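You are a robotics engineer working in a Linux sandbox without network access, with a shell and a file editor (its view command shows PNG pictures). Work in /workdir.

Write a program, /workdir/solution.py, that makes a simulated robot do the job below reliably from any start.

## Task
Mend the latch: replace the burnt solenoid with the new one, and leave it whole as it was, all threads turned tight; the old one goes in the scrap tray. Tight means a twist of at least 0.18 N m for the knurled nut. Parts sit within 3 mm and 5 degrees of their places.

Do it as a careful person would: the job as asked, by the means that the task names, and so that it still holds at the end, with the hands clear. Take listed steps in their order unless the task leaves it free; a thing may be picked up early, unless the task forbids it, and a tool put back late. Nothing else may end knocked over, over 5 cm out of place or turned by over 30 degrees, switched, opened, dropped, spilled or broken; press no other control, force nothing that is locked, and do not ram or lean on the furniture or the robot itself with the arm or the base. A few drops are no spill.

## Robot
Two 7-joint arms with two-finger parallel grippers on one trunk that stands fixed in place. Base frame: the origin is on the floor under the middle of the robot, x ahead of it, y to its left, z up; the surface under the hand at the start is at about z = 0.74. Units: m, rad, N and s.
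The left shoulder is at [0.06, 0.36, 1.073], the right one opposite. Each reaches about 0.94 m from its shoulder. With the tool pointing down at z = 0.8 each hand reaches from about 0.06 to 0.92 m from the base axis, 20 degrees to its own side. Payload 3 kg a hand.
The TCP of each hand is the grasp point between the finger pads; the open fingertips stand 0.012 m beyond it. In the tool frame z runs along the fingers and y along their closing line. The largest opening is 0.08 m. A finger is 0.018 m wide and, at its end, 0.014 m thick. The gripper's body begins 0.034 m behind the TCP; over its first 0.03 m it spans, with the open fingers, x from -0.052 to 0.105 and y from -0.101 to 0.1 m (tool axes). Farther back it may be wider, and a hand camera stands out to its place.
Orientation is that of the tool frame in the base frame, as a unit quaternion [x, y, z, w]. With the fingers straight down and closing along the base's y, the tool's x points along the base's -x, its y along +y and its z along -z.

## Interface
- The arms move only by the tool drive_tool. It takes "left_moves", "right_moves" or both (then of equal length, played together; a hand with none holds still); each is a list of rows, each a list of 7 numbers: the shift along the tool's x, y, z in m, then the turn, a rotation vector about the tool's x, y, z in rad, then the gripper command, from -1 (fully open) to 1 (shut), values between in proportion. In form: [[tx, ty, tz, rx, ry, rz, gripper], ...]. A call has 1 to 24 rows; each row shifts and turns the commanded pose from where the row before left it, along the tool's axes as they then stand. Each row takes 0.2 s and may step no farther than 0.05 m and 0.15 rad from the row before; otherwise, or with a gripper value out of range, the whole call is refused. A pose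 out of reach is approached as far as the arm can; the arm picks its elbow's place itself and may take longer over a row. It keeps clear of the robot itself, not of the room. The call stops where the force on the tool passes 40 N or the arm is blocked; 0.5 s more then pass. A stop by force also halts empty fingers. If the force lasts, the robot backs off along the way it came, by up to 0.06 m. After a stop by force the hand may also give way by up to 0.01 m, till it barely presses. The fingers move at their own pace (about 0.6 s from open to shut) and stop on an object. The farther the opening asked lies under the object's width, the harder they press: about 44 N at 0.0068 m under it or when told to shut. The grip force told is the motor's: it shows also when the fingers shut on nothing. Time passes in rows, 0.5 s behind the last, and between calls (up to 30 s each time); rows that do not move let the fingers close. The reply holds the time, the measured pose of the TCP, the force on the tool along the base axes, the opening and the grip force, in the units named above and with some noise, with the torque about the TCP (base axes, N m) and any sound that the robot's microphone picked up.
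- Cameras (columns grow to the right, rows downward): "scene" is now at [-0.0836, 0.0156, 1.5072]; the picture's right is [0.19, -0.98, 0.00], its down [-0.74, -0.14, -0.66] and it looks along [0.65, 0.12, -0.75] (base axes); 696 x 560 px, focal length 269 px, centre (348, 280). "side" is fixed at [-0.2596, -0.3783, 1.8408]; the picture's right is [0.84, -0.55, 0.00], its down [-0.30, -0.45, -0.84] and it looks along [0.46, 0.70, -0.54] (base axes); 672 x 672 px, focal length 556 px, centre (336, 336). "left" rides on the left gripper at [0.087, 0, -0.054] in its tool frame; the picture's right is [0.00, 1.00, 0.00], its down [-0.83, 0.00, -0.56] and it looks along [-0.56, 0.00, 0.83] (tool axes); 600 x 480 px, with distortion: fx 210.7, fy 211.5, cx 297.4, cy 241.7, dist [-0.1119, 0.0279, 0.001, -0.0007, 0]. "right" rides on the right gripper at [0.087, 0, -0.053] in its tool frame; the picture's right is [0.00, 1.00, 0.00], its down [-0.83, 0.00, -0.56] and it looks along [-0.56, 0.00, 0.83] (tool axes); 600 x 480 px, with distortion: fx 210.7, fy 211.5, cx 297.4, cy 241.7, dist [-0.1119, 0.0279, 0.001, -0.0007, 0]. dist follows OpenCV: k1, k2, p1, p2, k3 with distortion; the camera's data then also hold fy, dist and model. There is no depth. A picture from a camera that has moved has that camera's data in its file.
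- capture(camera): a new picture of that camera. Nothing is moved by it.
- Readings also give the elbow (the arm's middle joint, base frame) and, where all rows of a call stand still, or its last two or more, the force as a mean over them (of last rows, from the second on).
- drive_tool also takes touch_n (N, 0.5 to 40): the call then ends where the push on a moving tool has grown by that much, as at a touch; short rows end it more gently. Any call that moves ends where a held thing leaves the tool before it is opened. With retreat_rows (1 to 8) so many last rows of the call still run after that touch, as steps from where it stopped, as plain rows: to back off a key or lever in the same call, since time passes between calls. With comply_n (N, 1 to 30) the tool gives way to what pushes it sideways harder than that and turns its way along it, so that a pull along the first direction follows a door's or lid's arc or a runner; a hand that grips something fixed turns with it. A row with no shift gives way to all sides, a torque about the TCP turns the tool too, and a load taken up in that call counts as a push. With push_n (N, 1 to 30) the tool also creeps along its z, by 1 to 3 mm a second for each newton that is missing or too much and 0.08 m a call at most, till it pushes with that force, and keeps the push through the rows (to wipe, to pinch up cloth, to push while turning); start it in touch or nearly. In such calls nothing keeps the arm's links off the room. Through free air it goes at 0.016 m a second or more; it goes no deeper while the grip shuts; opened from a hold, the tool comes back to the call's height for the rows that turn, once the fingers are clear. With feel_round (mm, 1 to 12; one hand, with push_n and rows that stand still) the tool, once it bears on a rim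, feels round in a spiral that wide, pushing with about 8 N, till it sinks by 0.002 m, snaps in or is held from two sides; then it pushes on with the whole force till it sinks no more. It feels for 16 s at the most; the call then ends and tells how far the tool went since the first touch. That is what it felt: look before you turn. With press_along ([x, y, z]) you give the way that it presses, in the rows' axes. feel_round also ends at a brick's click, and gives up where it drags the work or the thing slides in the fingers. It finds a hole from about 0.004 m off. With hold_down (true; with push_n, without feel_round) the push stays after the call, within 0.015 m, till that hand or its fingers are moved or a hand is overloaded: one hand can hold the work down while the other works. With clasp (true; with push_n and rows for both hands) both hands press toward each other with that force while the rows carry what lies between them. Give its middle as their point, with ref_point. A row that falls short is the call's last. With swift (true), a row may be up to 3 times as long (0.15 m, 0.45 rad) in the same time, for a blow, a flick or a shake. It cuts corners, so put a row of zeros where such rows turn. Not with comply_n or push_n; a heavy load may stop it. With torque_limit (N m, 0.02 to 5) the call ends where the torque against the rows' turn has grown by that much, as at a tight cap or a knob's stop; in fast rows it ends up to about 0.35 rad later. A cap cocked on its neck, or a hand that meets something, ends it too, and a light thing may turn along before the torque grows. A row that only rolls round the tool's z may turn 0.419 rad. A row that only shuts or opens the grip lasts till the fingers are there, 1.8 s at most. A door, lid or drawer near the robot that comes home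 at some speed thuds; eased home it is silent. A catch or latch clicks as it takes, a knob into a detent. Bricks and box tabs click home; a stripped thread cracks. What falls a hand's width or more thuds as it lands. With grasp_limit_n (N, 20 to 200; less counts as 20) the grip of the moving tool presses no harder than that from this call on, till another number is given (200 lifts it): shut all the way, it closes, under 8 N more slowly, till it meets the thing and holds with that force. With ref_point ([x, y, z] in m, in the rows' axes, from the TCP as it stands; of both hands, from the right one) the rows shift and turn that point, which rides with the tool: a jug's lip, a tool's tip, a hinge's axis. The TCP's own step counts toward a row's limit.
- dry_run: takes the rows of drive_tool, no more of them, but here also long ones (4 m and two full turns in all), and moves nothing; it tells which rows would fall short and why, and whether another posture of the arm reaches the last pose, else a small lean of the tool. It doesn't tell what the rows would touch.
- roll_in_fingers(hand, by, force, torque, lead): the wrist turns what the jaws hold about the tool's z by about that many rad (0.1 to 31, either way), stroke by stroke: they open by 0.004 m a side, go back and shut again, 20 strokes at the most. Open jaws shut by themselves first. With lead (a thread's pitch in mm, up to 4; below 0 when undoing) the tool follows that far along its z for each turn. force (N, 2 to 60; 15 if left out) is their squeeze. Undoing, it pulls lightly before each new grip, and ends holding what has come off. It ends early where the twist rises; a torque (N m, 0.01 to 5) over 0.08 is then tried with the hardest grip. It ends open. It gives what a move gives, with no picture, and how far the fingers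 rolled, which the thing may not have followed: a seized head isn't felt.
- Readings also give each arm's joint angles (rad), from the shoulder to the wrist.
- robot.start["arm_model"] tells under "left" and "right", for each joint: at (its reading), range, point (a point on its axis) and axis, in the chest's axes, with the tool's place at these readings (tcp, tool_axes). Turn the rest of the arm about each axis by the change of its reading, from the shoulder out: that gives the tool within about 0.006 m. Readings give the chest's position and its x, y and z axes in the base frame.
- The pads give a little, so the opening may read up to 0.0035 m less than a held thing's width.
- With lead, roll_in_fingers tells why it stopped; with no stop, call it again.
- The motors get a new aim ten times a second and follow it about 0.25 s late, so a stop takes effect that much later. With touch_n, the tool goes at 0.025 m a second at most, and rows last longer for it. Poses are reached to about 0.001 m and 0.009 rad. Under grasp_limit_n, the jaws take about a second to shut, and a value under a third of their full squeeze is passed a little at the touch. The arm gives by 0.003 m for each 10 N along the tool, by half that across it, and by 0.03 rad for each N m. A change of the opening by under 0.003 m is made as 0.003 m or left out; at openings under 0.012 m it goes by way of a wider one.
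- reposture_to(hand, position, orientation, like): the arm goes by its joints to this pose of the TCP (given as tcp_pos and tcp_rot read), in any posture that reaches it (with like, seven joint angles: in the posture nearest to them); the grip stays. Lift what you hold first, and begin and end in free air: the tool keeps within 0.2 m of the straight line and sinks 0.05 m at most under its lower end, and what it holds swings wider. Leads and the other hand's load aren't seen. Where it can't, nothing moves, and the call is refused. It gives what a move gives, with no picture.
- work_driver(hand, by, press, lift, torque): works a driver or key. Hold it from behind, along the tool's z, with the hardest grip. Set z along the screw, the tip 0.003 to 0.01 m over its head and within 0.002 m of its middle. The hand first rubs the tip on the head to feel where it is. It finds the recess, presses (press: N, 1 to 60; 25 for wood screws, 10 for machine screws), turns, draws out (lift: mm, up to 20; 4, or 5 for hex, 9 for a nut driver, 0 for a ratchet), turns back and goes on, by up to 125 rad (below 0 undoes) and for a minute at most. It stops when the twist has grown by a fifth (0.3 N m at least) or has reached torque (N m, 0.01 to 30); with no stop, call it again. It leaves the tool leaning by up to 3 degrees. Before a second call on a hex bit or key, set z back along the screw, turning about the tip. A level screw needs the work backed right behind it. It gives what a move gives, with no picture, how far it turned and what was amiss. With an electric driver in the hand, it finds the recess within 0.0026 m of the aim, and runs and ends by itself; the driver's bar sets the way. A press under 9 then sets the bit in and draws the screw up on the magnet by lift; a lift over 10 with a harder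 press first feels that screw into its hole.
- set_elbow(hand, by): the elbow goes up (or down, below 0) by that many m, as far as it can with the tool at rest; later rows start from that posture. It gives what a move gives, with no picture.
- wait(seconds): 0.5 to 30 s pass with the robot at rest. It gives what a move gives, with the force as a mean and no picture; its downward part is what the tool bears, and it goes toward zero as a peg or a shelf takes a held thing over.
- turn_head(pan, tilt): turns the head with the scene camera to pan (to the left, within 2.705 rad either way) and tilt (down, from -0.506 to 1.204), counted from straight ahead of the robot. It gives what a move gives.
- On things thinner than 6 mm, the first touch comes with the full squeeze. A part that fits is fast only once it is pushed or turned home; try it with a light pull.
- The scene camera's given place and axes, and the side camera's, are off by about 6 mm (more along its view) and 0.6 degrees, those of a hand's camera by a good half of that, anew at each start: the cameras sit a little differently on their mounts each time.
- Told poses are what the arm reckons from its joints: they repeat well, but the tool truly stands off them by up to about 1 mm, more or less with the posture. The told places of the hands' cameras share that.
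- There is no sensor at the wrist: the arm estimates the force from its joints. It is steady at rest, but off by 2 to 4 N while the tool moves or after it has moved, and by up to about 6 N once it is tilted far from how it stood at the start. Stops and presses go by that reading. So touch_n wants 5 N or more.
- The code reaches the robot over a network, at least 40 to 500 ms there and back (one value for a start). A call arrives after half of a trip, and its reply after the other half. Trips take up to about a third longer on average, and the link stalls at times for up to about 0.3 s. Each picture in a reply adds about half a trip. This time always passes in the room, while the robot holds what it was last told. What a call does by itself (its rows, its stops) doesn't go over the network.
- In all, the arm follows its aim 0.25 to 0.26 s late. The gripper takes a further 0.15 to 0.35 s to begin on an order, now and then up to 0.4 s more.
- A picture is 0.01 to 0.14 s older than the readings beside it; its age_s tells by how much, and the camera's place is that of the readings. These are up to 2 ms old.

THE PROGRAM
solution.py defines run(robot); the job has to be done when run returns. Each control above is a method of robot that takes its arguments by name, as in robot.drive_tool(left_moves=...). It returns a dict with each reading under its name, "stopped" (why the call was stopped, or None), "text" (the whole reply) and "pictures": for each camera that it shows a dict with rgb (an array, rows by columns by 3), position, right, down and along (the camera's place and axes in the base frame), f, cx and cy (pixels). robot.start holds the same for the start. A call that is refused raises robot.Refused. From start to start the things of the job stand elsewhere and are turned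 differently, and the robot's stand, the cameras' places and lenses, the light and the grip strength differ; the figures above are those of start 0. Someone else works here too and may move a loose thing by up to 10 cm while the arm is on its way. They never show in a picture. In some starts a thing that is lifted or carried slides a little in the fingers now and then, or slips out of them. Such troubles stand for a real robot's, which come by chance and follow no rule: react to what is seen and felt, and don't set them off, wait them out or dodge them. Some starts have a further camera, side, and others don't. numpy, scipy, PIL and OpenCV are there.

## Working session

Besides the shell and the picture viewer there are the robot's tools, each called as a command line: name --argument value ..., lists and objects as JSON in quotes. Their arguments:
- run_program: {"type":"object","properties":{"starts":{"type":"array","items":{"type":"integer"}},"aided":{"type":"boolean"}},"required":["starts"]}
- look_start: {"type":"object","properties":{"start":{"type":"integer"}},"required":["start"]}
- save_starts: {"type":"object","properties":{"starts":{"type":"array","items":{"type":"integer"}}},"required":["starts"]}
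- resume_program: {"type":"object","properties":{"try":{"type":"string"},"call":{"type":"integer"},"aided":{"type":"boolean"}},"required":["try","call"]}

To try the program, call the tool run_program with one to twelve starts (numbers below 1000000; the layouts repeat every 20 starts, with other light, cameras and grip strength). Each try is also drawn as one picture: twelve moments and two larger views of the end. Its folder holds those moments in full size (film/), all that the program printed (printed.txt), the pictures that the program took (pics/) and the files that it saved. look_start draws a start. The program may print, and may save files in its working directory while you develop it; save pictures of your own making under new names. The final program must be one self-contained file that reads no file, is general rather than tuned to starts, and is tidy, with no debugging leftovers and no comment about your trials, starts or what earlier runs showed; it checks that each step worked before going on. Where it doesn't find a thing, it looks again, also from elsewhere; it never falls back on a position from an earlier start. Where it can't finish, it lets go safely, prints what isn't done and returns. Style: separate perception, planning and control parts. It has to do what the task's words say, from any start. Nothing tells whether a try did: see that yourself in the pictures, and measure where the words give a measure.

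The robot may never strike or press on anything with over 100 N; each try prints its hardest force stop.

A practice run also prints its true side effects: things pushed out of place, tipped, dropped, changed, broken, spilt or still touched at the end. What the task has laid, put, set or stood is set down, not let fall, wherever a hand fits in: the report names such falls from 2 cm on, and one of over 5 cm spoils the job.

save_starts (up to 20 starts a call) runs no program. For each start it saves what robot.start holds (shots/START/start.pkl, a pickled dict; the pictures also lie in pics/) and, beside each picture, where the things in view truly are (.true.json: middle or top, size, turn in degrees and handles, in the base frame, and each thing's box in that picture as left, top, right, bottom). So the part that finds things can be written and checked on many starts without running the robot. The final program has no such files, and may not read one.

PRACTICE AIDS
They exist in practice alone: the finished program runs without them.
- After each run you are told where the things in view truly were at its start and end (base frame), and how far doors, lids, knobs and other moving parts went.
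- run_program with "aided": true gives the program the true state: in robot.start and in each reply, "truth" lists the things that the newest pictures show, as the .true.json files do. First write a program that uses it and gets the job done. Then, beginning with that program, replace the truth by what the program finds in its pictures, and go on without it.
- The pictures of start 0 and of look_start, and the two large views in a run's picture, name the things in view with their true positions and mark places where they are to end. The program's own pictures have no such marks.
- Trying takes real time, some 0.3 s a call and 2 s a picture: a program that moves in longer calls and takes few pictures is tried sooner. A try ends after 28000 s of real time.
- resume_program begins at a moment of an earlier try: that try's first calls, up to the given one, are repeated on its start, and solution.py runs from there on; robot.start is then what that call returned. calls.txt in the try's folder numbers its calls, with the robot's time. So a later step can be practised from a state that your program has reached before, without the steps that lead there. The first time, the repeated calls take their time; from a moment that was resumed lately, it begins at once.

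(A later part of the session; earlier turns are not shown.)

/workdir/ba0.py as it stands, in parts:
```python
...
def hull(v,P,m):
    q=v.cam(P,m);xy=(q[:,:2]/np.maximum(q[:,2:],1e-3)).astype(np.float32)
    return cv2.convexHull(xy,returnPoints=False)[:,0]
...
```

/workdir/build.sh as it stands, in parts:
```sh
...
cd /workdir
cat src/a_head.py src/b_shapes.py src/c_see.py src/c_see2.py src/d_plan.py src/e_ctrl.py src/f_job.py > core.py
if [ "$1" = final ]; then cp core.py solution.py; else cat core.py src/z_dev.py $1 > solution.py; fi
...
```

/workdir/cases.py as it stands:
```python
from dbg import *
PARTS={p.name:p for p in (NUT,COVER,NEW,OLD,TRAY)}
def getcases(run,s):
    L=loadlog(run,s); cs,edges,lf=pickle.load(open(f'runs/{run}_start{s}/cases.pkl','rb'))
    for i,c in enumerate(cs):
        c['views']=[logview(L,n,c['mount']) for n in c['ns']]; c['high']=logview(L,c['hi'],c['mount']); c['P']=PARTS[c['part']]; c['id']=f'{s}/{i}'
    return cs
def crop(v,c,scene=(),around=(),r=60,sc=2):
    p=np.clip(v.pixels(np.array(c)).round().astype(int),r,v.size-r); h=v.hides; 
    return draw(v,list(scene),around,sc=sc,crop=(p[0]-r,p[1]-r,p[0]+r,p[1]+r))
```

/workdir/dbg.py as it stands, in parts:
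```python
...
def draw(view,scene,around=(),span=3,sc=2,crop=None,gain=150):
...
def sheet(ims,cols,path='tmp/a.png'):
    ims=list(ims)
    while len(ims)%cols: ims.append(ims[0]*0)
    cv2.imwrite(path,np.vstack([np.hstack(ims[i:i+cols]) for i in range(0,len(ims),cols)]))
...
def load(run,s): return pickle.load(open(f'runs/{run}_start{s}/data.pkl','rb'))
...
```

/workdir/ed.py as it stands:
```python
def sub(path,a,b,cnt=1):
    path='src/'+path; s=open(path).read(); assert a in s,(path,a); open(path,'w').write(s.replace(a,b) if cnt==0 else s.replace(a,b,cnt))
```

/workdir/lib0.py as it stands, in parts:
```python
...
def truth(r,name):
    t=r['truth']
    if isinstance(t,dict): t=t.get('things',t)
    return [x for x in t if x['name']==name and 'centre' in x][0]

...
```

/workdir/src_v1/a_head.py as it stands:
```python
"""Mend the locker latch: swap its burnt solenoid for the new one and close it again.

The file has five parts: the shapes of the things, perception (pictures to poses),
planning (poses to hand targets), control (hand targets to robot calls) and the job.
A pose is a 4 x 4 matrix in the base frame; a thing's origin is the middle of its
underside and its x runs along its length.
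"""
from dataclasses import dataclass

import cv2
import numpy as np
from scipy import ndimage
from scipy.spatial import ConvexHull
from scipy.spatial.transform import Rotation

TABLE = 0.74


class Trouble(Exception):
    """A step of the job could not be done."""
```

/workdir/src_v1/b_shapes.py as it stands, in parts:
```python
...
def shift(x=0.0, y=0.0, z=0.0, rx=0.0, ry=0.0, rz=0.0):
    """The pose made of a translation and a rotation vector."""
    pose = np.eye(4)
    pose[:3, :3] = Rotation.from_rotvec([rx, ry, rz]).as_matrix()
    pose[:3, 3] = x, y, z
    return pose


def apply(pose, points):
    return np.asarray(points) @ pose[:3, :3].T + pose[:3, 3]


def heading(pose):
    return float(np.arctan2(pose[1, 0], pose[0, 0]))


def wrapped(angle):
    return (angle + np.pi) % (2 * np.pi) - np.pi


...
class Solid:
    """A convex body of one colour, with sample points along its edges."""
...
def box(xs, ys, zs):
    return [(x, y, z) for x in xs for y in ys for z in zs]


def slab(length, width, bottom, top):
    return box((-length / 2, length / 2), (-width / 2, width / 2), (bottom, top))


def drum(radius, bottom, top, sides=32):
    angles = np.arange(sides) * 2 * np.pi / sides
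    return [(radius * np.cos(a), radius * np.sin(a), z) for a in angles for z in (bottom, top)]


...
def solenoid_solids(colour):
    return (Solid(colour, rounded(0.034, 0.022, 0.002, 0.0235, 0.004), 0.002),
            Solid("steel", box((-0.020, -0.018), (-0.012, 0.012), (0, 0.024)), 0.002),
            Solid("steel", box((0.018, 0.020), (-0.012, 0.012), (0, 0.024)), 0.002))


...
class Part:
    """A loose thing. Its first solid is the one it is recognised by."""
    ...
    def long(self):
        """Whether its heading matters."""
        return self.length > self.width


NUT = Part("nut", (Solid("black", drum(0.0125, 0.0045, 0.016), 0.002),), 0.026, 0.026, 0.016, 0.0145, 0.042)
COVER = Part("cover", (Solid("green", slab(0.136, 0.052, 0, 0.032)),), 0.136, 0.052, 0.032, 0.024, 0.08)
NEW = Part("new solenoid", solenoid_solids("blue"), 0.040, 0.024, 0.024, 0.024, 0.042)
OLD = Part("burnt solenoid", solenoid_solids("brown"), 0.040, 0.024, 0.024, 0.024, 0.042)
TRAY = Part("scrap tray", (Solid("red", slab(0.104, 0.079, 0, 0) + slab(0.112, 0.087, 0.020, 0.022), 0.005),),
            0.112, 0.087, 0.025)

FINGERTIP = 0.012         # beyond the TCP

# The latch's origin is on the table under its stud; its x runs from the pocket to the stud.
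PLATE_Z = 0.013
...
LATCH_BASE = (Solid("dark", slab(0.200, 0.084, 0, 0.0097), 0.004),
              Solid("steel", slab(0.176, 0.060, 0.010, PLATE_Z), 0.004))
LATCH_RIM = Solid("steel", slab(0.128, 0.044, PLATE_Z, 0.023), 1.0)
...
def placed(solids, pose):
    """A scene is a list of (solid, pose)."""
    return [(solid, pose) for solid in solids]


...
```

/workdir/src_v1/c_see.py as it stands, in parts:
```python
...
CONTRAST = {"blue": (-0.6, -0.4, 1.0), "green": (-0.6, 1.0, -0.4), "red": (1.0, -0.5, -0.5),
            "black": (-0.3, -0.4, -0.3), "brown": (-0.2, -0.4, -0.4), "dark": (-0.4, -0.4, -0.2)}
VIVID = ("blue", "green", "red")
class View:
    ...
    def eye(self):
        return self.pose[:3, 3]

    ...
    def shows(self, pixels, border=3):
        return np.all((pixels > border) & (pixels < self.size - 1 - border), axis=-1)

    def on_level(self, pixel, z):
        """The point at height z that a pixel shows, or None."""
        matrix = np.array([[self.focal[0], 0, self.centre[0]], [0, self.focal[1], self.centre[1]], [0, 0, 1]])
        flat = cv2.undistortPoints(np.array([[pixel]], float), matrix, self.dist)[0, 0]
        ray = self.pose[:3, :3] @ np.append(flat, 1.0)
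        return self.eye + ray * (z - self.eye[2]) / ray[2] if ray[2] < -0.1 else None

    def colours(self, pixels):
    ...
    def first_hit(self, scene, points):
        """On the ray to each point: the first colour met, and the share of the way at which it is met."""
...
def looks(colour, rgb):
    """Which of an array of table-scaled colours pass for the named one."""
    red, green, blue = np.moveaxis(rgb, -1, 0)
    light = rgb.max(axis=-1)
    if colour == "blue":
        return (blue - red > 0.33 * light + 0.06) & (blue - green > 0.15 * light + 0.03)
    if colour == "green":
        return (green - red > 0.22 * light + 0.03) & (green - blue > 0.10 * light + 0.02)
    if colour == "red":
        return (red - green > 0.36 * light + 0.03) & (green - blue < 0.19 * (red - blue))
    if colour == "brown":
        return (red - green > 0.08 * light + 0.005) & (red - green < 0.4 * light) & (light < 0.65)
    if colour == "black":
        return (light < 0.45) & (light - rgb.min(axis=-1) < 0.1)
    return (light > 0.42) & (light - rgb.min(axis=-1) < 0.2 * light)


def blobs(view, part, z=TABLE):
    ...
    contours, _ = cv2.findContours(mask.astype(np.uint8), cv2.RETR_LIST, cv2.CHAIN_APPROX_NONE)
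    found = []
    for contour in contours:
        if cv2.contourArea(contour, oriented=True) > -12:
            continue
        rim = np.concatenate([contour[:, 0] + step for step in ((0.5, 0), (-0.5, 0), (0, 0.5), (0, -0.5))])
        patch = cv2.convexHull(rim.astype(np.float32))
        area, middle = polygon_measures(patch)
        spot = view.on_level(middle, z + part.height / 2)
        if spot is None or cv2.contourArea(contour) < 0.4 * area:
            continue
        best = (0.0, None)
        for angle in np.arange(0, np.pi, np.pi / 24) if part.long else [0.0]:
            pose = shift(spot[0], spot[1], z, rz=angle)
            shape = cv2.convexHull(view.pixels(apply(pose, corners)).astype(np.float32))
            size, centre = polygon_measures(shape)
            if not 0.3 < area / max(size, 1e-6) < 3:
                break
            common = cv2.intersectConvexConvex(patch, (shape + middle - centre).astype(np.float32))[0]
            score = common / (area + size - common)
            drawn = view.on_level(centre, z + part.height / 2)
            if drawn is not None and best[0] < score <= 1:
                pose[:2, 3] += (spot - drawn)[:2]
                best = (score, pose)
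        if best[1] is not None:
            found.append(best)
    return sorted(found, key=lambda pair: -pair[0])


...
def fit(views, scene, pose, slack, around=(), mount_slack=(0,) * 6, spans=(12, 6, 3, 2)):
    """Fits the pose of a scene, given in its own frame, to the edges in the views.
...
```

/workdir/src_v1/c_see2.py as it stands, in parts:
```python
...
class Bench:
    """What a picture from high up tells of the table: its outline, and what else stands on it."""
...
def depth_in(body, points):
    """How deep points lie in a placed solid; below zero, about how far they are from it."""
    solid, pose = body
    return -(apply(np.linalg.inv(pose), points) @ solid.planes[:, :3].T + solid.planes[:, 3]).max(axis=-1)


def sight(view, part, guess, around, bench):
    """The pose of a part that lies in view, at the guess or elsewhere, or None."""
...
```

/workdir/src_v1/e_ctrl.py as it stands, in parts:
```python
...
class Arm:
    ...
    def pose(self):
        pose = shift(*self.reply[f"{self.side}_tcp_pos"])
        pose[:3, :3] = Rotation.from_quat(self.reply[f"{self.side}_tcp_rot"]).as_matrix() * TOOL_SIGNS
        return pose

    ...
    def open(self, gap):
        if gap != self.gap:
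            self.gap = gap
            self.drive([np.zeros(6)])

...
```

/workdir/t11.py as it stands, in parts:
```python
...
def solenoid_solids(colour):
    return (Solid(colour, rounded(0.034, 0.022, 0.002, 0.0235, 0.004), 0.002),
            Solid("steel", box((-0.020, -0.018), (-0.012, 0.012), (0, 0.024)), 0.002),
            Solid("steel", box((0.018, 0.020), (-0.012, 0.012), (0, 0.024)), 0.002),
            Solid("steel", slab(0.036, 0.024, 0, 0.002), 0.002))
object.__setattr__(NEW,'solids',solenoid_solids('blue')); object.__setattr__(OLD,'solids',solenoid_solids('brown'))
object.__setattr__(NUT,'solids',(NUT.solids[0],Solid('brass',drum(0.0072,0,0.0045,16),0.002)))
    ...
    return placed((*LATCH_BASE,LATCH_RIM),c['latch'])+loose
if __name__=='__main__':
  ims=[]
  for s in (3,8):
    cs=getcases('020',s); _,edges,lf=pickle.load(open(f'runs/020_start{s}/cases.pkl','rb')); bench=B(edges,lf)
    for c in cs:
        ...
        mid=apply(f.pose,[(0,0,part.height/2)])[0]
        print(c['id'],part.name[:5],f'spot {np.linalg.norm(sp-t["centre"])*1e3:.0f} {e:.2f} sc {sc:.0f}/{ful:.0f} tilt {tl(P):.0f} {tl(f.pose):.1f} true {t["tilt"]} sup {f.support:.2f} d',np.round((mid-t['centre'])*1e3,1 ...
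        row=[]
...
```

View /workdir/tmp/a.png

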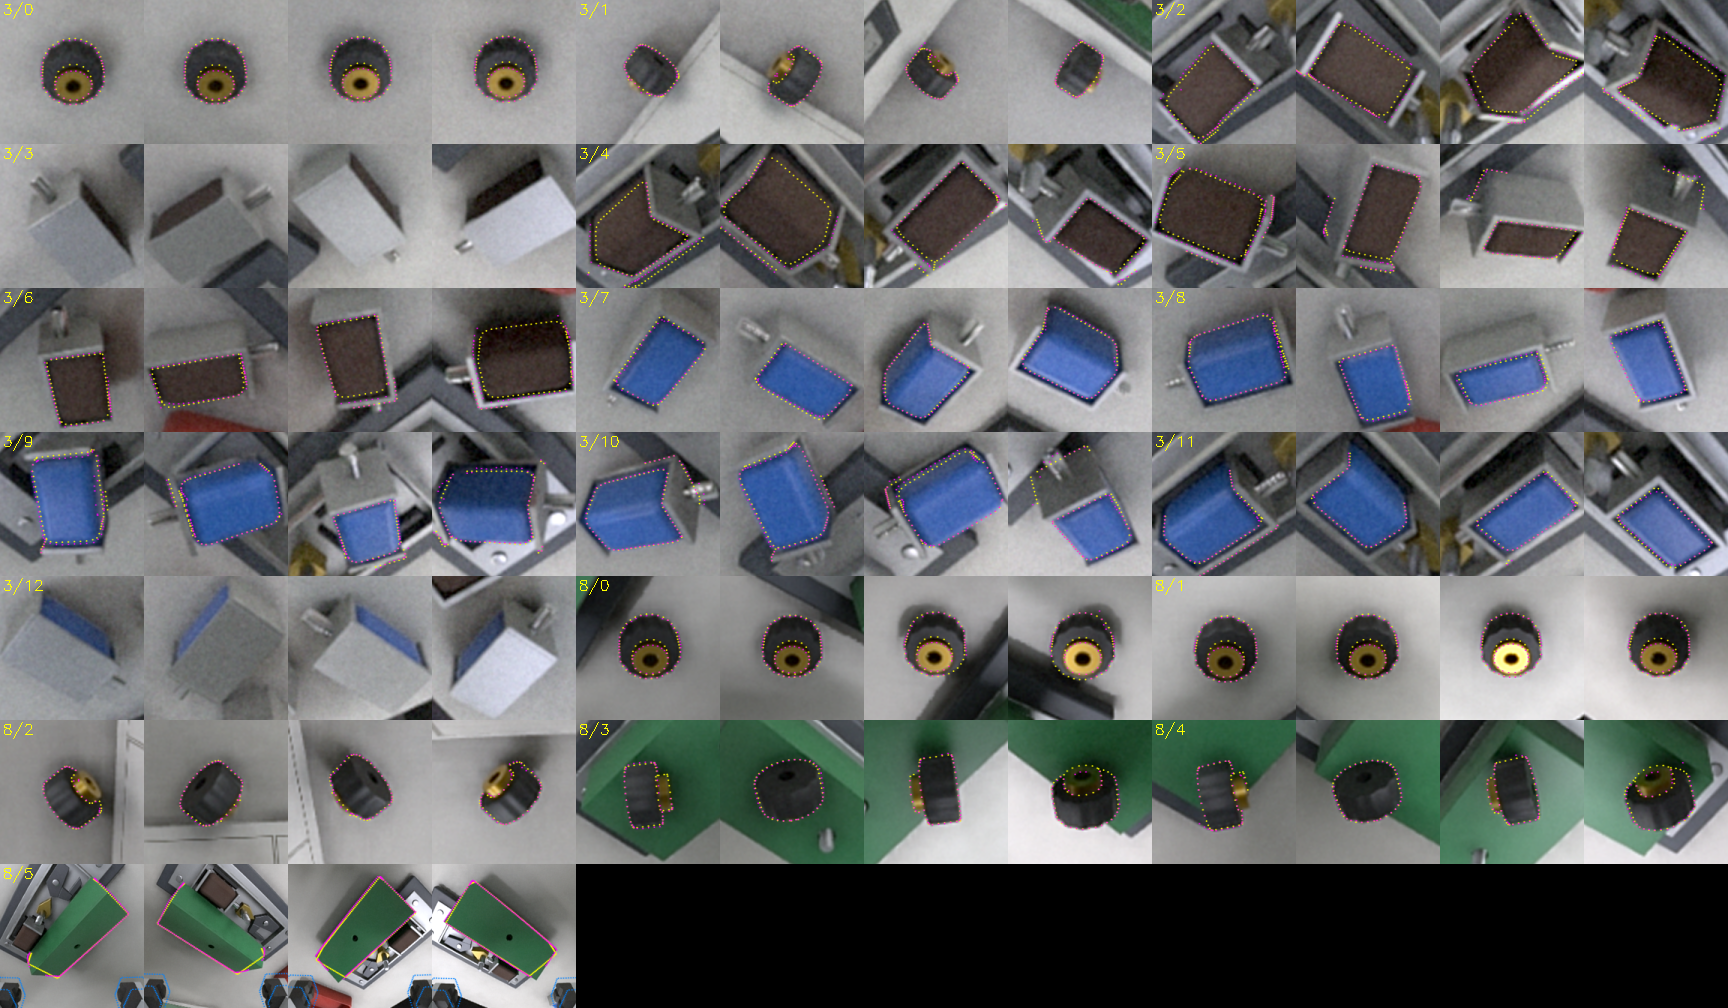

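```bash
cd /workdir; cat src/x_env.py; grep -v TRUTH runs/019_start0/log.txt | grep -v '^#' | tail -50 | cut -c1-220; python3 - <<'E'
import pickle,numpy as np
s=pickle.load(open('runs/019_start0/log.pkl','rb'))[0]
m=s['arm_model']['right']; print(m)
E
```

```text
NAMES={NUT:'knurled nut',COVER:'latch cover',NEW:'solenoid',OLD:'burnt solenoid',TRAY:'scrap tray'}
def _truth(part):
    for n,k,e in reversed(_LOG):
        for x in e.get('truth') or []:
            if x['name']==NAMES[part] and 'centre' in x: return x
def _tp(x):
    c=np.array(x['centre'],float);a=np.radians(x['yaw'])
    if 'solenoid' in x['name']: c[:2]+=0.006*np.array([np.cos(a),np.sin(a)]);a+=np.pi
    return shift(c[0],c[1],x['foot_top_z'][0],rz=a)
def _run(robot):
    job=Job(robot); job.survey(); arm=job.right; say=robot.say
    A=shift(job.latch[0,3]-0.03,job.latch[1,3]-0.24,TABLE+0.14)
    b=bearing('right',A)
    arm.open(0.04)
    for hd,tilts in ((90,[(0,45),(0,55),(0,65),(0,-25),(0,-32),(0,-40),(0,-50)]),(0,[(20,0),(30,0),(40,0)])):
        H=upright(A,b+np.radians(hd)); job.travel(arm,H)
        for r,p in tilts:
            T=H@shift(rx=np.radians(r),ry=np.radians(p))
            try:
                arm.reach(T); arm.reach(at_height(T,TABLE+0.07)); t=arm.lower(TABLE,6)
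                say('ENV',hd,r,p,t,round((arm.pose[2,3]-TABLE)*1000,1),arm.reply['right_joint angles'],arm.reply['right_ft_torque']); arm.reach(T)
            except Trouble as e: say('ENVFAIL',hd,r,p,e,arm.reply['right_joint angles'])
        arm.reach(H)
    for hd in (0,45,135,180,-45):
        H=upright(A,b+np.radians(hd)); job.travel(arm,H)
        for p in (45,-45):
            T=H@shift(ry=np.radians(p))
            try:
                arm.reach(T); say('TILT',hd,p,arm.reply['right_joint angles'],arm.miss(T))
            except Trouble as e: say('TILTFAIL',hd,p,e,arm.reply['right_joint angles'],arm.miss(T))
        arm.move(H)
    r=robot.r.dry_run(right_moves=[[0,0,0,0,0.7,0,0],[0.9,0,0,0,0,0,0]]); say({k:v for k,v in r.items() if k!='truth'})
    r=robot.r.dry_run(right_moves=[[0,0,0,0,0.2,0,0]]); say({k:v for k,v in r.items() if k!='truth'})
>> survey
     fit dark [549.0, 48.4, 740.0][0.0, 0.0, 90.0] -> [548.2, 47.4, 740.0][0.0, 0.0, 90.1] sup 0.96
     fit dark [548.2, 47.4, 740.0][0.0, 0.0, 90.1] -> [547.3, 51.4, 740.0][0.0, 0.0, 89.9] sup 0.97 mount [2.0, -0.6, -2.1][0.0, 0.0, 0.3]
     fit dark [547.3, 51.4, 739.5][0.0, 0.0, 89.9] -> [547.3, 51.5, 739.5][0.0, 0.0, 89.8] sup 0.97 mount [2.1, -0.7, -1.7][0.0, 0.0, 0.4]
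ENV 90 0 45 True 14.5 [0.236, 0.635, 0.328, 2.164, -1.223, 1.065, -0.389] [-0.2, 0.26, 0.12]
ENV 90 0 55 True 16.1 [0.323, 0.691, 0.309, 2.11, -1.246, 1.241, -0.335] [-0.07, 0.13, 0.29]
ENV 90 0 65 True 27.2 [0.408, 0.738, 0.281, 2.053, -1.25, 1.417, -0.316] [-0.07, 0.33, 0.23]
ENV 90 0 -25 True 14.4 [-0.321, 0.607, 0.559, 2.342, 0.337, 0.37, -2.084] [-0.33, 0.16, 0.09]
ENV 90 0 -32 True 14.9 [-0.405, 0.649, 0.609, 2.309, 0.438, 0.452, -2.217] [-0.27, 0.03, -0.11]
ENV 90 0 -40 True 23.1 [-0.49, 0.679, 0.656, 2.278, 0.527, 0.562, -2.328] [-0.22, 0.04, -0.04]
ENV 90 0 -50 True 40.4 [-0.581, 0.709, 0.695, 2.236, 0.597, 0.724, -2.414] [-0.44, -0.07, -0.23]
ENV 0 20 0 True 22.7 [-0.147, 0.531, 0.428, 2.358, 0.384, 0.363, -0.497] [-0.25, 0.13, -0.08]
ENV 0 30 0 True 27.5 [-0.234, 0.552, 0.471, 2.314, 0.592, 0.497, -0.719] [-0.15, -0.05, -0.16]
ENV 0 40 0 True 33.0 [-0.3, 0.583, 0.482, 2.264, 0.723, 0.658, -0.876] [-0.1, 0.14, -0.23]
TILT 0 45 [0.091, 0.588, 0.305, 1.772, -0.131, 1.595, 0.106] (np.float64(0.0010670214919481173), 0.0051568706428484455)
TILT 0 -45 [1.976, 0.983, -1.354, 2.588, 2.433, 0.677, -1.604] (np.float64(0.0008337537890873079), 0.008679600371582295)
TILT 45 45 [1.616, 1.119, -1.26, 1.941, 0.459, 1.431, -1.101] (np.float64(0.0007597332095771531), 0.0070698471315099945)
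TILT 45 -45 [1.44, 0.353, -1.182, 2.527, 1.808, 0.862, -2.363] (np.float64(0.0010124655396292577), 0.0070698471315099945)
TILT 135 45 [1.845, 0.789, -1.087, 2.63, 0.775, -0.133, -2.519] (np.float64(0.0013546356205440856), 0.006471717578928439)
TILT 135 -45 [0.911, 0.658, -0.812, 1.899, 0.766, 1.634, -2.991] (np.float64(0.0004390341967021993), 0.0037634318231299715)
TILTFAIL 180 45 the right hand did not arrive (it fell short) [-0.154, 0.307, 0.576, 2.747, 0.283, -0.572, -3.456] (np.float64(0.0007009721155930472), 0.10518593159782973)
TILT 180 -45 [0.696, 0.6, -0.386, 1.772, 0.161, 1.6, -3.285] (np.float64(0.0005671833790541568), 0.006444400665866508)
TILT -45 45 [0.843, 0.616, -0.726, 1.904, 0.719, 1.599, 0.183] (np.float64(0.00036389002079996013), 0.005527044469714096)
TILT -45 -45 [1.861, 0.782, -1.15, 2.667, 0.487, -0.133, 0.864] (np.float64(0.00048030380965242357), 0.0023565261160955315)
{'stopped': None, 'text': "right hand would fall short: row 2 (row 2: the arm would meet the robot's body; short by 0.094 m and 0.0 rad; no clear posture reaches the last pose from here)", 'right hand would fall short': 
{'stopped': None, 'text': 'every row is in reach', 'every row is in reach': '', 'pictures': {}}
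{'at': [0.29688, 0.38868, 0.0733, 1.70205, -0.03281, 1.05348, 0.38013], 'range': [[-2.86234, 2.86234], [-1.72788, 1.72788], [-2.86234, 2.86234], [0.10472, 3.03687], [-2.86234, 2.86234], [-0.57596, 3.12414], [-3.64774, 2.07694]], 'point': [[0.06, -0.36, 0.0], [0.06, -0.36, 0.0], [0.1745, -0.325, 0.2924], [0.2456, -0.2969, 0.2612], [0.5941, -0.1603, 0.1425], [0.5941, -0.1603, 0.1425], [0.6757, -0.1277, 0.0353]], 'axis': [[0.0, 0.0, 1.0], [-0.2925, 0.9563, 0.0], [0.3625, 0.1109, 0.9254], [-0.3565, 0.9339, 0.0278], [0.8063, 0.3226, -0.4958], [-0.3718, 0.9283, -0.0007], [-0.0011, -0.0012, -1.0]], 'slides': [False, False, False, False, False, False, False], 'tcp': [0.6756, -0.1279, -0.0647], 'tool_axes': [[-1.0, -0.0008, 0.0011], [-0.0008, 1.0, -0.0012], [-0.0011, -0.0012, -1.0]]}
```

```bash
cd /workdir; python3 - <<'E'
from ed import sub
sub('a_head.py','from dataclasses import dataclass\n','from dataclasses import dataclass\nfrom functools import cache\n')
sub('b_shapes.py','''def heading(pose):
    return float(np.arctan2(pose[1, 0], pose[0, 0]))
''','''def heading(pose):
    return np.arctan2(pose[..., 1, 0], pose[..., 0, 0])


def lean(pose):
    return np.arccos(np.clip(pose[..., 2, 2], -1, 1))
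''')
sub('b_shapes.py','''    return np.asarray(points) @ pose[:3, :3].T + pose[:3, 3]
''','''    """Points, moved by a pose or by each of a stack of poses."""
    offset = pose[:, None, :3, 3] if pose.ndim == 3 else pose[:3, 3]
    return np.asarray(points) @ np.swapaxes(pose[..., :3, :3], -1, -2) + offset
''')
sub('b_shapes.py','''            Solid("steel", box((0.018, 0.020), (-0.012, 0.012), (0, 0.024)), 0.002))
''','''            Solid("steel", box((0.018, 0.020), (-0.012, 0.012), (0, 0.024)), 0.002),
            Solid("steel", slab(0.036, 0.024, 0, 0.002), 0.002))
''')
sub('b_shapes.py','''        return self.length > self.width

''','''        return self.length > self.width

    def middle(self, pose):
        return apply(pose, (0, 0, self.height / 2))

    def lowest(self, pose):
        return min(apply(pose, solid.corners)[:, 2].min() for solid in self.solids)

    def turned(self, pose, **rotation):
        """The pose, turned about the part's middle and its own axes."""
        return pose @ shift(z=self.height / 2, **rotation) @ shift(z=-self.height / 2)

''')
sub('b_shapes.py','''NUT = Part("nut", (Solid("black", drum(0.0125, 0.0045, 0.016), 0.002),), 0.026, 0.026, 0.016, 0.0145, 0.042)
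COVER = Part("cover", (Solid("green", slab(0.136, 0.052, 0, 0.032)),), 0.136, 0.052, 0.032, 0.024, 0.08)
''','''NUT = Part("nut", (Solid("black", drum(0.0125, 0.0045, 0.016), 0.002), Solid("brass", drum(0.0072, 0, 0.0045, 16), 0.002)),
           0.026, 0.026, 0.016, 0.0145, 0.042)
COVER = Part("cover", (Solid("green", slab(0.136, 0.052, 0, 0.032)),), 0.136, 0.052, 0.032, 0.018, 0.08)
''')
sub('c_see.py','''"black": (-0.3, -0.4, -0.3),''','''"brass": (0.7, 0.3, -1.0), "black": (-0.3, -0.4, -0.3),''')
sub('c_see.py','''    if colour == "black":
''','''    if colour == "brass":
        return (green - blue > 0.25 * light + 0.03) & (red > green)
    if colour == "black":
''')
sub('c_see.py','''    def on_level(self, pixel, z):
        """The point at height z that a pixel shows, or None."""
        matrix = np.array([[self.focal[0], 0, self.centre[0]], [0, self.focal[1], self.centre[1]], [0, 0, 1]])
        flat = cv2.undistortPoints(np.array([[pixel]], float), matrix, self.dist)[0, 0]
        ray = self.pose[:3, :3] @ np.append(flat, 1.0)
        return self.eye + ray * (z - self.eye[2]) / ray[2] if ray[2] < -0.1 else None
''','''    def on_level(self, pixels, z):
        """The points at height z that pixels show; those above the horizon come to lie far away."""
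        matrix = np.array([[self.focal[0], 0, self.centre[0]], [0, self.focal[1], self.centre[1]], [0, 0, 1]])
        flat = cv2.undistortPoints(np.array(pixels, float)[:, None], matrix, self.dist)[:, 0]
        rays = np.c_[flat, np.ones(len(flat))] @ self.pose[:3, :3].T
        return self.eye + rays * (z - self.eye[2]) / np.minimum(rays[:, 2:], -0.01)
''')
sub('c_see.py','''        spot = view.on_level(middle, z + part.height / 2)
        if spot is None or cv2.contourArea(contour) < 0.4 * area:''','''        spot = view.on_level([middle], z + part.height / 2)[0]
        if cv2.contourArea(contour) < 0.4 * area:''')
sub('c_see.py','''            drawn = view.on_level(centre, z + part.height / 2)
            if drawn is not None and best[0] < score <= 1:
                pose[:2, 3] += (spot - drawn)[:2]
''','''            if best[0] < score <= 1:
                pose[:2, 3] += (spot - view.on_level([centre], z + part.height / 2)[0])[:2]
''')
E
cat > src/c_see3.py <<'E'
@cache
def skin(part, count=400):
    """Points spread evenly over a part's bare surface, their normals, and the solid that each lies on."""
    hulls = [ConvexHull(solid.corners) for solid in part.solids]
    faces = np.concatenate([hull.points[hull.simplices] for hull in hulls])
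    areas = np.linalg.norm(np.cross(faces[:, 1] - faces[:, 0], faces[:, 2] - faces[:, 0]), axis=1)
    chosen = np.searchsorted(np.cumsum(areas) / areas.sum(), (np.arange(count) + 0.5) / count)
    points = np.einsum("nk,nkd->nd", np.random.default_rng(0).dirichlet(np.ones(3), count), faces[chosen])
    normals = np.concatenate([hull.equations[:, :3] for hull in hulls])[chosen]
    solids = np.concatenate([[k] * len(hull.simplices) for k, hull in enumerate(hulls)])[chosen]
    bare = np.all([depth_in(body, points + 0.002 * normals) < 0 for body in placed(part.solids, np.eye(4))], axis=0)
    return points[bare], normals[bare], solids[bare]


class Clues:
    """What a view tells for (up to 1) and against (down to -1) each of a part's solids being at a point."""

    STEP = 3      # pixels between the rays that are cast on what is known

    def __init__(self, view, part, around, bench):
        self.view = view
        coarse = tuple(view.size[::-1] // self.STEP)
        ground = view.on_level(np.indices(coarse)[::-1].reshape(2, -1).T * self.STEP + self.STEP // 2, TABLE)
        met, share = view.first_hit(around, ground)
        foreign = (view.first_hit([bench.leaflet] + bench.heaps, ground)[0] == "other") | (bench.inset(ground) < 0)
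        alike = (met == "table") & foreign | np.isin(met, ("dark", "brown")) & (part is NUT)
        self.depth, weight = (cv2.resize(values.reshape(coarse).astype(np.float32), view.size, None, 0, 0, cv2.INTER_NEAREST)
                              for values in (share * np.linalg.norm(ground - view.eye, axis=1), np.where(alike, 0.15, 1)))
        rgb = cv2.GaussianBlur(view.image, (0, 0), 0.8)
        own = {solid.colour: looks(solid.colour, rgb) for solid in part.solids if solid.colour != "steel"}
        coloured = np.any(list(own.values()), axis=0)
        signs = {colour: np.where(shows, weight, coloured - 1.0) for colour, shows in own.items()}
        self.maps = np.array([cv2.GaussianBlur(signs.get(solid.colour, -1.0 * coloured), (0, 0), 1.2)
                              for solid in part.solids])

    def at(self, points, solids):
        """The clues at points, and whether they are in sight."""
        pixels = self.view.pixels(points)
        columns, rows = np.moveaxis(np.clip(pixels + 0.5, 0, self.view.size - 1).astype(int), -1, 0)
        seen = self.view.shows(pixels) & (np.linalg.norm(points - self.view.eye, axis=-1) < self.depth[rows, columns] + 0.004)
        return seen * self.maps[solids, rows, columns], seen


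class Study:
    """Views from several sides, searched for a part that may lie any way up."""

    CELL = 0.005

    def __init__(self, views, part, around, bench):
        self.views, self.part, self.around, self.bench = views, part, around, bench
        self.clues = [Clues(view, part, around, bench) for view in views]

    def spots(self, centre, reach):
        """Points where the views agree on something of the part's colour, the likeliest first."""
        offsets = np.arange(-reach, reach, self.CELL)
        grid = np.stack(np.meshgrid(centre[0] + offsets, centre[1] + offsets, TABLE + np.arange(0.01, 0.07, 0.01)), -1)
        blur = (self.part.width / 3 / self.CELL,) * 2 + (0,)
        signs, seen = np.array([clues.at(grid, 0) for clues in self.clues]).swapaxes(0, 1)
        strength = (sum(np.sqrt(ndimage.gaussian_filter(np.maximum(sign, 0), blur)) for sign in signs)
                    / np.maximum(ndimage.gaussian_filter(seen.sum(axis=0), blur), 2))
        strength *= (self.bench.inset(grid) > -0.03) & (depth_in(self.bench.leaflet, grid) < 0.02)
        merit = strength - 0.5 * np.linalg.norm(grid - (centre[0], centre[1], TABLE), axis=-1) * (strength > 0.15)
        peaks = (strength > 0.15) & (strength == ndimage.maximum_filter(strength, int(1.5 * self.part.length / self.CELL) + 4))
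        return grid[peaks][np.argsort(-merit[peaks])]

    def agreement(self, middles, turns):
        """For the part at each of many poses: how much speaks for it, and how much could."""
        points, normals, solids = skin(self.part)
        matrices = turns.as_matrix().swapaxes(1, 2)
        points, normals = (points - (0, 0, self.part.height / 2)) @ matrices + middles[:, None], normals @ matrices
        score = most = 0
        for clues in self.clues:
            rays = clues.view.eye - points
            facing = np.maximum(np.sum(rays * normals, axis=-1), 0) / np.linalg.norm(rays, axis=-1)
            signs, seen = clues.at(points, solids)
            score, most = score + np.sum(facing * signs, axis=1), most + np.sum(facing * seen * (solids == 0), axis=1)
        sunk = np.maximum(TABLE - 0.001 - points[..., 2].min(axis=1), 0)
        return score - 50 * most * sunk, most

    def rough_pose(self, spot):
        """The pose that agrees best with the views, bred from many about a spot, and how well it agrees."""
        rng = np.random.default_rng(0)
        quarters = Rotation.create_group("O")
        turns = Rotation.from_quat(rng.normal(size=(600, 4)))
        middles = spot + rng.normal(0, 0.1 * self.part.length, (600, 3))
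        score, most = self.agreement(middles, turns)
        for keep, spread in zip(np.geomspace(50, 5, 20).astype(int), np.geomspace(1, 0.05, 20)):
            parents = np.repeat(np.argsort(-score)[:keep], 300 // keep).reshape(keep, -1)
            noise = rng.normal(0, spread, (*parents.shape, 6)) * (rng.random((*parents.shape, 6)) < 0.6)
            flips = rng.integers(0, len(quarters), parents.shape) * (rng.random(parents.shape) < 0.2)
            noise[:, 0] = flips[:, 0] = 0
            noise, flips = noise.reshape(-1, 6), quarters[flips.ravel()] * quarters[0].inv()
            turns = turns[parents.ravel()] * Rotation.from_rotvec(0.3 * noise[:, 3:]) * flips
            middles = middles[parents.ravel()] + 0.15 * self.part.length * noise[:, :3]
            score, most = self.agreement(middles, turns)
            best = np.argmax(score.reshape(keep, -1), axis=1) + parents.shape[1] * np.arange(keep)
            turns, middles, score, most = turns[best], middles[best], score[best], most[best]
        k = np.argmax(score)
        return shift(*middles[k], *turns[k].as_rotvec()) @ shift(z=-self.part.height / 2), score[k] / max(most[k], 10)
E
sed -i 's#src/c_see2.py src/d_plan.py#src/c_see2.py src/c_see3.py src/d_plan.py#' build.sh; ./build.sh
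cat > t12.py <<'E'
from cases import *
import time,sys
class B:
    def __init__(s,edges,lf):
        s.edges=edges; s.leaflet=(Solid("other", box((0.0, 1.0), (-.26,.26), (-0.005,)) + box((0.19, 1.0), (-.26,.26), (0.27,)), 9.0),lf); s.heaps=[]
    inset=Bench.inset
def scene_of(c):
    loose=[b for p,w in c['where'].items() if p not in (c['part'],'scrap tray') for b in placed(PARTS[p].solids,w)]
    return placed((*LATCH_BASE,LATCH_RIM),c['latch'])+loose
def allcases():
  for s in (3,8):
    cs=getcases('020',s); _,edges,lf=pickle.load(open(f'runs/020_start{s}/cases.pkl','rb')); bench=B(edges,lf)
    for c in cs: yield c,bench
if __name__=='__main__':
    ims=[]; sel=eval(sys.argv[1])
    for c,bench in allcases():
        part=c['P']; t=c['truth'][c['part']]; t0=time.time(); views=[c['views'][i] for i in sel]
        around=scene_of(c); S=Study(views,part,around,bench); t1=time.time()
        sps=S.spots(np.array(t['centre'])+[0.03,0.02,0],0.13); t2=time.time()
        if not len(sps): print(c['id'],'no spot'); continue
        P,sc=S.rough_pose(sps[0]); t3=time.time()
        f=fit(views,placed(part.solids,np.eye(4)),P,(0.003,)*3+(0.1,)*3,around,spans=(5,3,2)); t4=time.time()
        tl=lambda P:np.degrees(np.arccos(P[2,2]))
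        print(c['id'],part.name[:5],'spots',np.round(np.linalg.norm(sps-t["centre"],axis=1)*1e3)[:4],f'sc {sc:.2f} tilt {tl(P):.0f} {tl(f.pose):.1f} true {t["tilt"]} sup {f.support:.2f} d',np.round((part.middle(f.pose)-t['centre'])*1e3,1),'low %.1f'%(1e3*(part.lowest(f.pose)-t['foot_top_z'][0])),np.round([t1-t0,t2-t1,t3-t2],1))
        row=[]
        for v in views: row.append(crop(v,t['centre'],placed(part.solids,f.pose),around,r=40 if part is not COVER else 120,sc=3 if part is not COVER else 1))
        im=cv2.resize(np.hstack(row),None,fx=0.6,fy=0.6,interpolation=cv2.INTER_AREA); cv2.putText(im,c['id'],(2,14),0,0.5,(0,255,255),1); ims.append(im)
    sheet(ims,3)
E
python3 t12.py '[0,1,2,3]'; python3 t12.py '[0,1,3]'
```

```text
1538 core.py
3/0 nut spots [152.   2. 147. 161.] sc 0.46 tilt 62 64.6 true 180 sup 0.18 d [-115.7  137.3    9.8] low 5.1 [1.3 0.  2.1]
3/1 nut spots [  6. 142.] sc 0.70 tilt 89 90.1 true 90 sup 0.97 d [ 0.8 -0.4 -0.1] low 5.4 [1.3 0.  2. ]
3/2 burnt spots [ 10. 149.] sc 0.82 tilt 63 61.1 true 29 sup 0.54 d [ 0.6 -7.2  2.1] low 0.3 [0.9 0.  1.6]
3/3 burnt spots [125.   7. 179.] sc 0.31 tilt 88 88.1 true 180 sup 0.36 d [ 40.5 131.9   9.6] low -0.7 [0.8 0.  1.4]
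3/4 burnt spots [15. 95.] sc 0.82 tilt 73 74.6 true 75 sup 0.56 d [ 2.1 -5.6  2.2] low 3.3 [0.8 0.  1.6]
3/5 burnt spots [12. 78.] sc 0.75 tilt 102 97.3 true 98 sup 0.66 d [-4.5 -3.1  0. ] low 1.5 [0.8 0.  1.6]
3/6 burnt spots [ 9. 67.] sc 0.63 tilt 94 86.3 true 90 sup 0.67 d [ 6.6 -4.1  2. ] low 0.4 [0.9 0.  1.6]
3/7 new s spots [9.] sc 0.84 tilt 86 86.4 true 90 sup 0.92 d [0.6 5.9 1.4] low 0.4 [0.8 0.  1.5]
3/8 new s spots [9.] sc 0.80 tilt 87 90.8 true 90 sup 0.83 d [2.9 4.1 0.9] low 0.6 [0.8 0.  1.3]
3/9 new s spots [16.] sc 0.81 tilt 16 19.0 true 20 sup 0.82 d [-4.6  2.7 -1. ] low 1.1 [0.8 0.  1.5]
3/10 new s spots [11.] sc 0.77 tilt 72 78.1 true 17 sup 0.80 d [-0.9 -5.2  0.1] low 1.0 [0.8 0.  1.5]
3/11 new s spots [9.] sc 0.89 tilt 81 89.9 true 90 sup 0.90 d [-0.1 -5.8  1.7] low 1.6 [0.8 0.  1.4]
3/12 new s spots [5.] sc 0.04 tilt 178 179.0 true 180 sup 0.98 d [-4.6 -2.6  0.3] low -0.1 [0.8 0.  1.5]
8/0 nut spots [ 40. 124. 136. 177.] sc 0.41 tilt 31 36.7 true 180 sup 0.25 d [-19.8   4.1   3.2] low 0.6 [1.2 0.  2.1]
8/1 nut spots [ 72.   5.  86. 124.] sc 0.83 tilt 74 73.8 true 180 sup 0.08 d [ 83.1 -26.8   3.9] low -1.0 [1.1 0.  2. ]
8/2 nut spots [ 6. 77. 75.] sc 0.82 tilt 89 90.1 true 90 sup 0.96 d [ 1.4 -0.5  0.1] low 1.6 [1.1 0.  2.1]
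8/3 nut spots [ 76.   5.  80. 152.] sc 0.47 tilt 20 21.8 true 90 sup 0.31 d [ 49.3 -33.2 -49.6] low -42.7 [1.1 0.  2.1]
8/4 nut spots [ 44.  47. 102. 141.] sc 0.41 tilt 9 11.2 true 90 sup 0.38 d [ 19.5  -6.6 -57.7] low -50.0 [1.2 0.  2.1]
8/5 cover spots [42.] sc 0.98 tilt 176 178.9 true 28 sup 0.58 d [ 0.7 -1.  -6. ] low 3.5 [1.  0.  2.6]
3/0 nut spots [  5. 152. 135. 128.] sc 0.92 tilt 178 179.6 true 180 sup 0.90 d [ 0.5 -0.2  0.8] low 0.7 [0.9 0.  1.6]
3/1 nut spots [  6. 141.] sc 0.68 tilt 89 90.5 true 90 sup 0.94 d [ 0.7 -0.5 -0.2] low 5.2 [0.9 0.  1.5]
3/2 burnt spots [10.] sc 0.83 tilt 60 59.7 true 29 sup 0.66 d [ 0.3 -7.5  2.1] low -0.3 [0.6 0.  1.1]
3/3 burnt spots [130.   5.] sc 0.39 tilt 87 84.2 true 180 sup 0.30 d [ 38.3 126.9  16.9] low 4.6 [0.6 0.  1.1]
3/4 burnt spots [15. 95.] sc 0.82 tilt 79 74.3 true 75 sup 0.54 d [ 2.  -5.9  2.2] low 3.8 [0.6 0.  1.1]
3/5 burnt spots [ 11.  75. 142.] sc 0.77 tilt 92 96.6 true 98 sup 0.65 d [-4.5 -3.   0.3] low 2.0 [0.6 0.  1.2]
3/6 burnt spots [ 9. 67.] sc 0.62 tilt 101 86.8 true 90 sup 0.71 d [ 6.4 -4.5  2.4] low -0.1 [0.6 0.  1.1]
3/7 new s spots [9.] sc 0.83 tilt 81 88.0 true 90 sup 0.87 d [0.4 5.7 1. ] low 0.1 [0.6 0.  1.2]
3/8 new s spots [9.] sc 0.80 tilt 84 91.9 true 90 sup 0.87 d [2.8 4.  1.1] low 0.7 [0.6 0.  1.1]
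3/9 new s spots [15.] sc 0.89 tilt 66 68.6 true 20 sup 0.74 d [-4.8  2.4  0.4] low 0.9 [0.6 0.  1. ]
3/10 new s spots [11.] sc 0.77 tilt 75 78.3 true 17 sup 0.81 d [-0.8 -5.   0.1] low 1.2 [0.6 0.  1.1]
3/11 new s spots [9.] sc 0.92 tilt 83 90.2 true 90 sup 0.94 d [ 0.1 -5.9  1.4] low 1.1 [0.6 0.  1.1]
3/12 new s spots [11.] sc 0.05 tilt 179 179.1 true 180 sup 0.98 d [-4.5 -2.4  0.3] low -0.1 [0.6 0.  1.4]
8/0 nut spots [ 36. 124. 136. 177.] sc 0.39 tilt 18 18.7 true 180 sup 0.18 d [-18.9   4.7   2.6] low 0.8 [0.9 0.  1.9]
8/1 nut spots [  5.  69.  90. 124.] sc 1.05 tilt 173 179.2 true 180 sup 0.89 d [ 1.  -0.3  0.5] low 0.4 [1.  0.  1.5]
8/2 nut spots [ 6. 77. 79.] sc 0.81 tilt 89 89.9 true 90 sup 0.94 d [ 1.4 -0.5  0.2] low 1.7 [0.8 0.  1.5]
8/3 nut spots [  5.  83.  83. 145.] sc 0.84 tilt 91 90.2 true 90 sup 0.85 d [ 1.3 -0.4  0.1] low 4.5 [0.8 0.  1.4]
8/4 nut spots [  5. 150. 102. 176.] sc 0.84 tilt 91 90.3 true 90 sup 0.85 d [0.6 0.  0.1] low 4.7 [0.9 0.  1.6]
8/5 cover spots [22.] sc 0.99 tilt 178 178.5 true 28 sup 0.71 d [ 0.5 -0.4 -5.6] low 3.5 [0.7 0.  1.7]
```

```bash
cd /workdir; cat > t13.py <<'E'
from t12 import *
for c,bench in allcases():
    if c['id']!='8/5': continue
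    part=c['P']; t=c['truth'][c['part']]; views=c['views']; around=scene_of(c); S=Study(views,part,around,bench)
    print(t,[v.truth.get('latch cover') for v in views][0])
    P,sc=S.rough_pose(S.spots(t['centre'],0.13)[0]); print(ps(P))
    ims=[]
    for r in (28,-28):
        Q=shift(*t['centre'],rz=np.radians(t['yaw']))@shift(rx=np.radians(r))@shift(z=-0.016)
        f=fit(views,placed(part.solids,np.eye(4)),Q,(0.003,)*3+(0.1,)*3,around,spans=(5,3,2))
        print(r,ps(f.pose),f.support,S.agreement(np.array([part.middle(f.pose),part.middle(P)]),Rotation.from_matrix([f.pose[:3,:3],P[:3,:3]])))
        if f.support>0.6: ims+=[crop(v,t['centre'],placed(part.solids,f.pose),around,r=130,sc=2) for v in views[:3]]
    ims+=[crop(v,t['centre'],placed(part.solids,P),around,r=130,sc=2) for v in views[:3]]
    sheet(ims,3)
E
python3 t13.py
```

```text
{'name': 'latch cover', 'centre': [0.445, -0.053, 0.766], 'size': [0.136, 0.052, 0.032], 'yaw': -91.0, 'tilt': 28, 'foot_top_z': [0.74, 0.793]} None
[444.   -53.8  773.41] [176.38  -0.9   87.32]
28 [452.93 -53.93 752.37] [ 28.22   0.72 -91.36] 0.628125 (array([354.94568817, 394.42104987]), array([388.8728178 , 402.80176536]))
-28 [438.5  -53.64 752.7 ] [-2.805e+01 -4.000e-02 -9.136e+01] 1.0 (array([362.51039311, 394.42104987]), array([385.28500268, 402.80176536]))
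```

View /workdir/tmp/a.png

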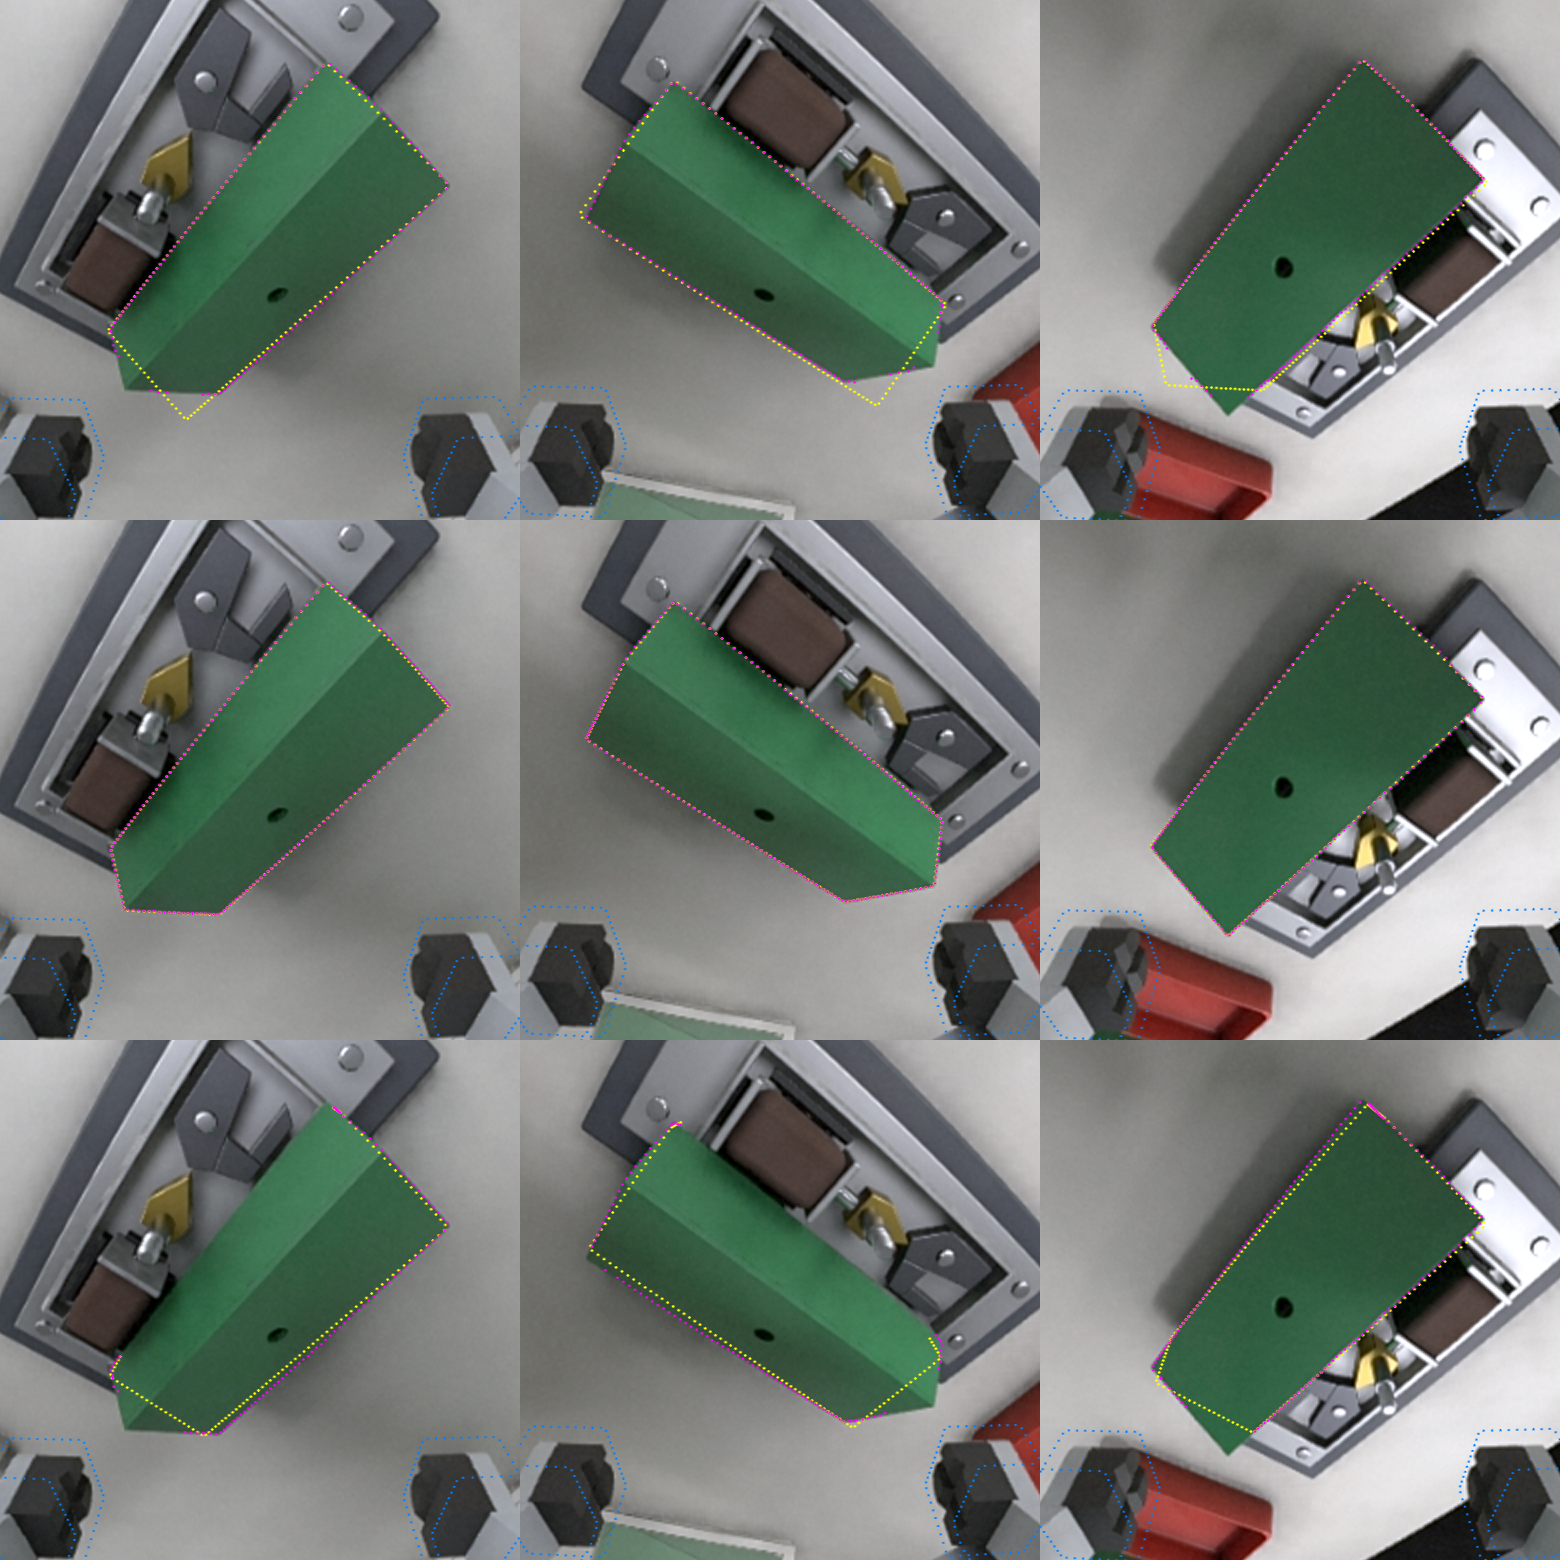

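```bash
cd /workdir; cat > t13.py <<'E'
from t12 import *
ims=[]
for c,bench in allcases():
    if c['id'] not in ('8/0','8/4','3/3'): continue
    part=c['P']; t=c['truth'][c['part']]; views=c['views'][:2]; around=scene_of(c); S=Study(views,part,around,bench)
    for cl in S.clues:
        cl.view.hides=[]; im=draw(cl.view,[],sc=1); m=cl.maps[0]; o=im.copy(); o[m>0.0]=(255,128,0); o[m>0.5]=(0,0,255); o[cl.depth<0.05]//=3
        ims+=[im,o]
sheet([cv2.resize(i,None,fx=0.75,fy=0.75,interpolation=cv2.INTER_AREA) for i in ims],4)
E
python3 t13.py
```

```text
(no output)
```

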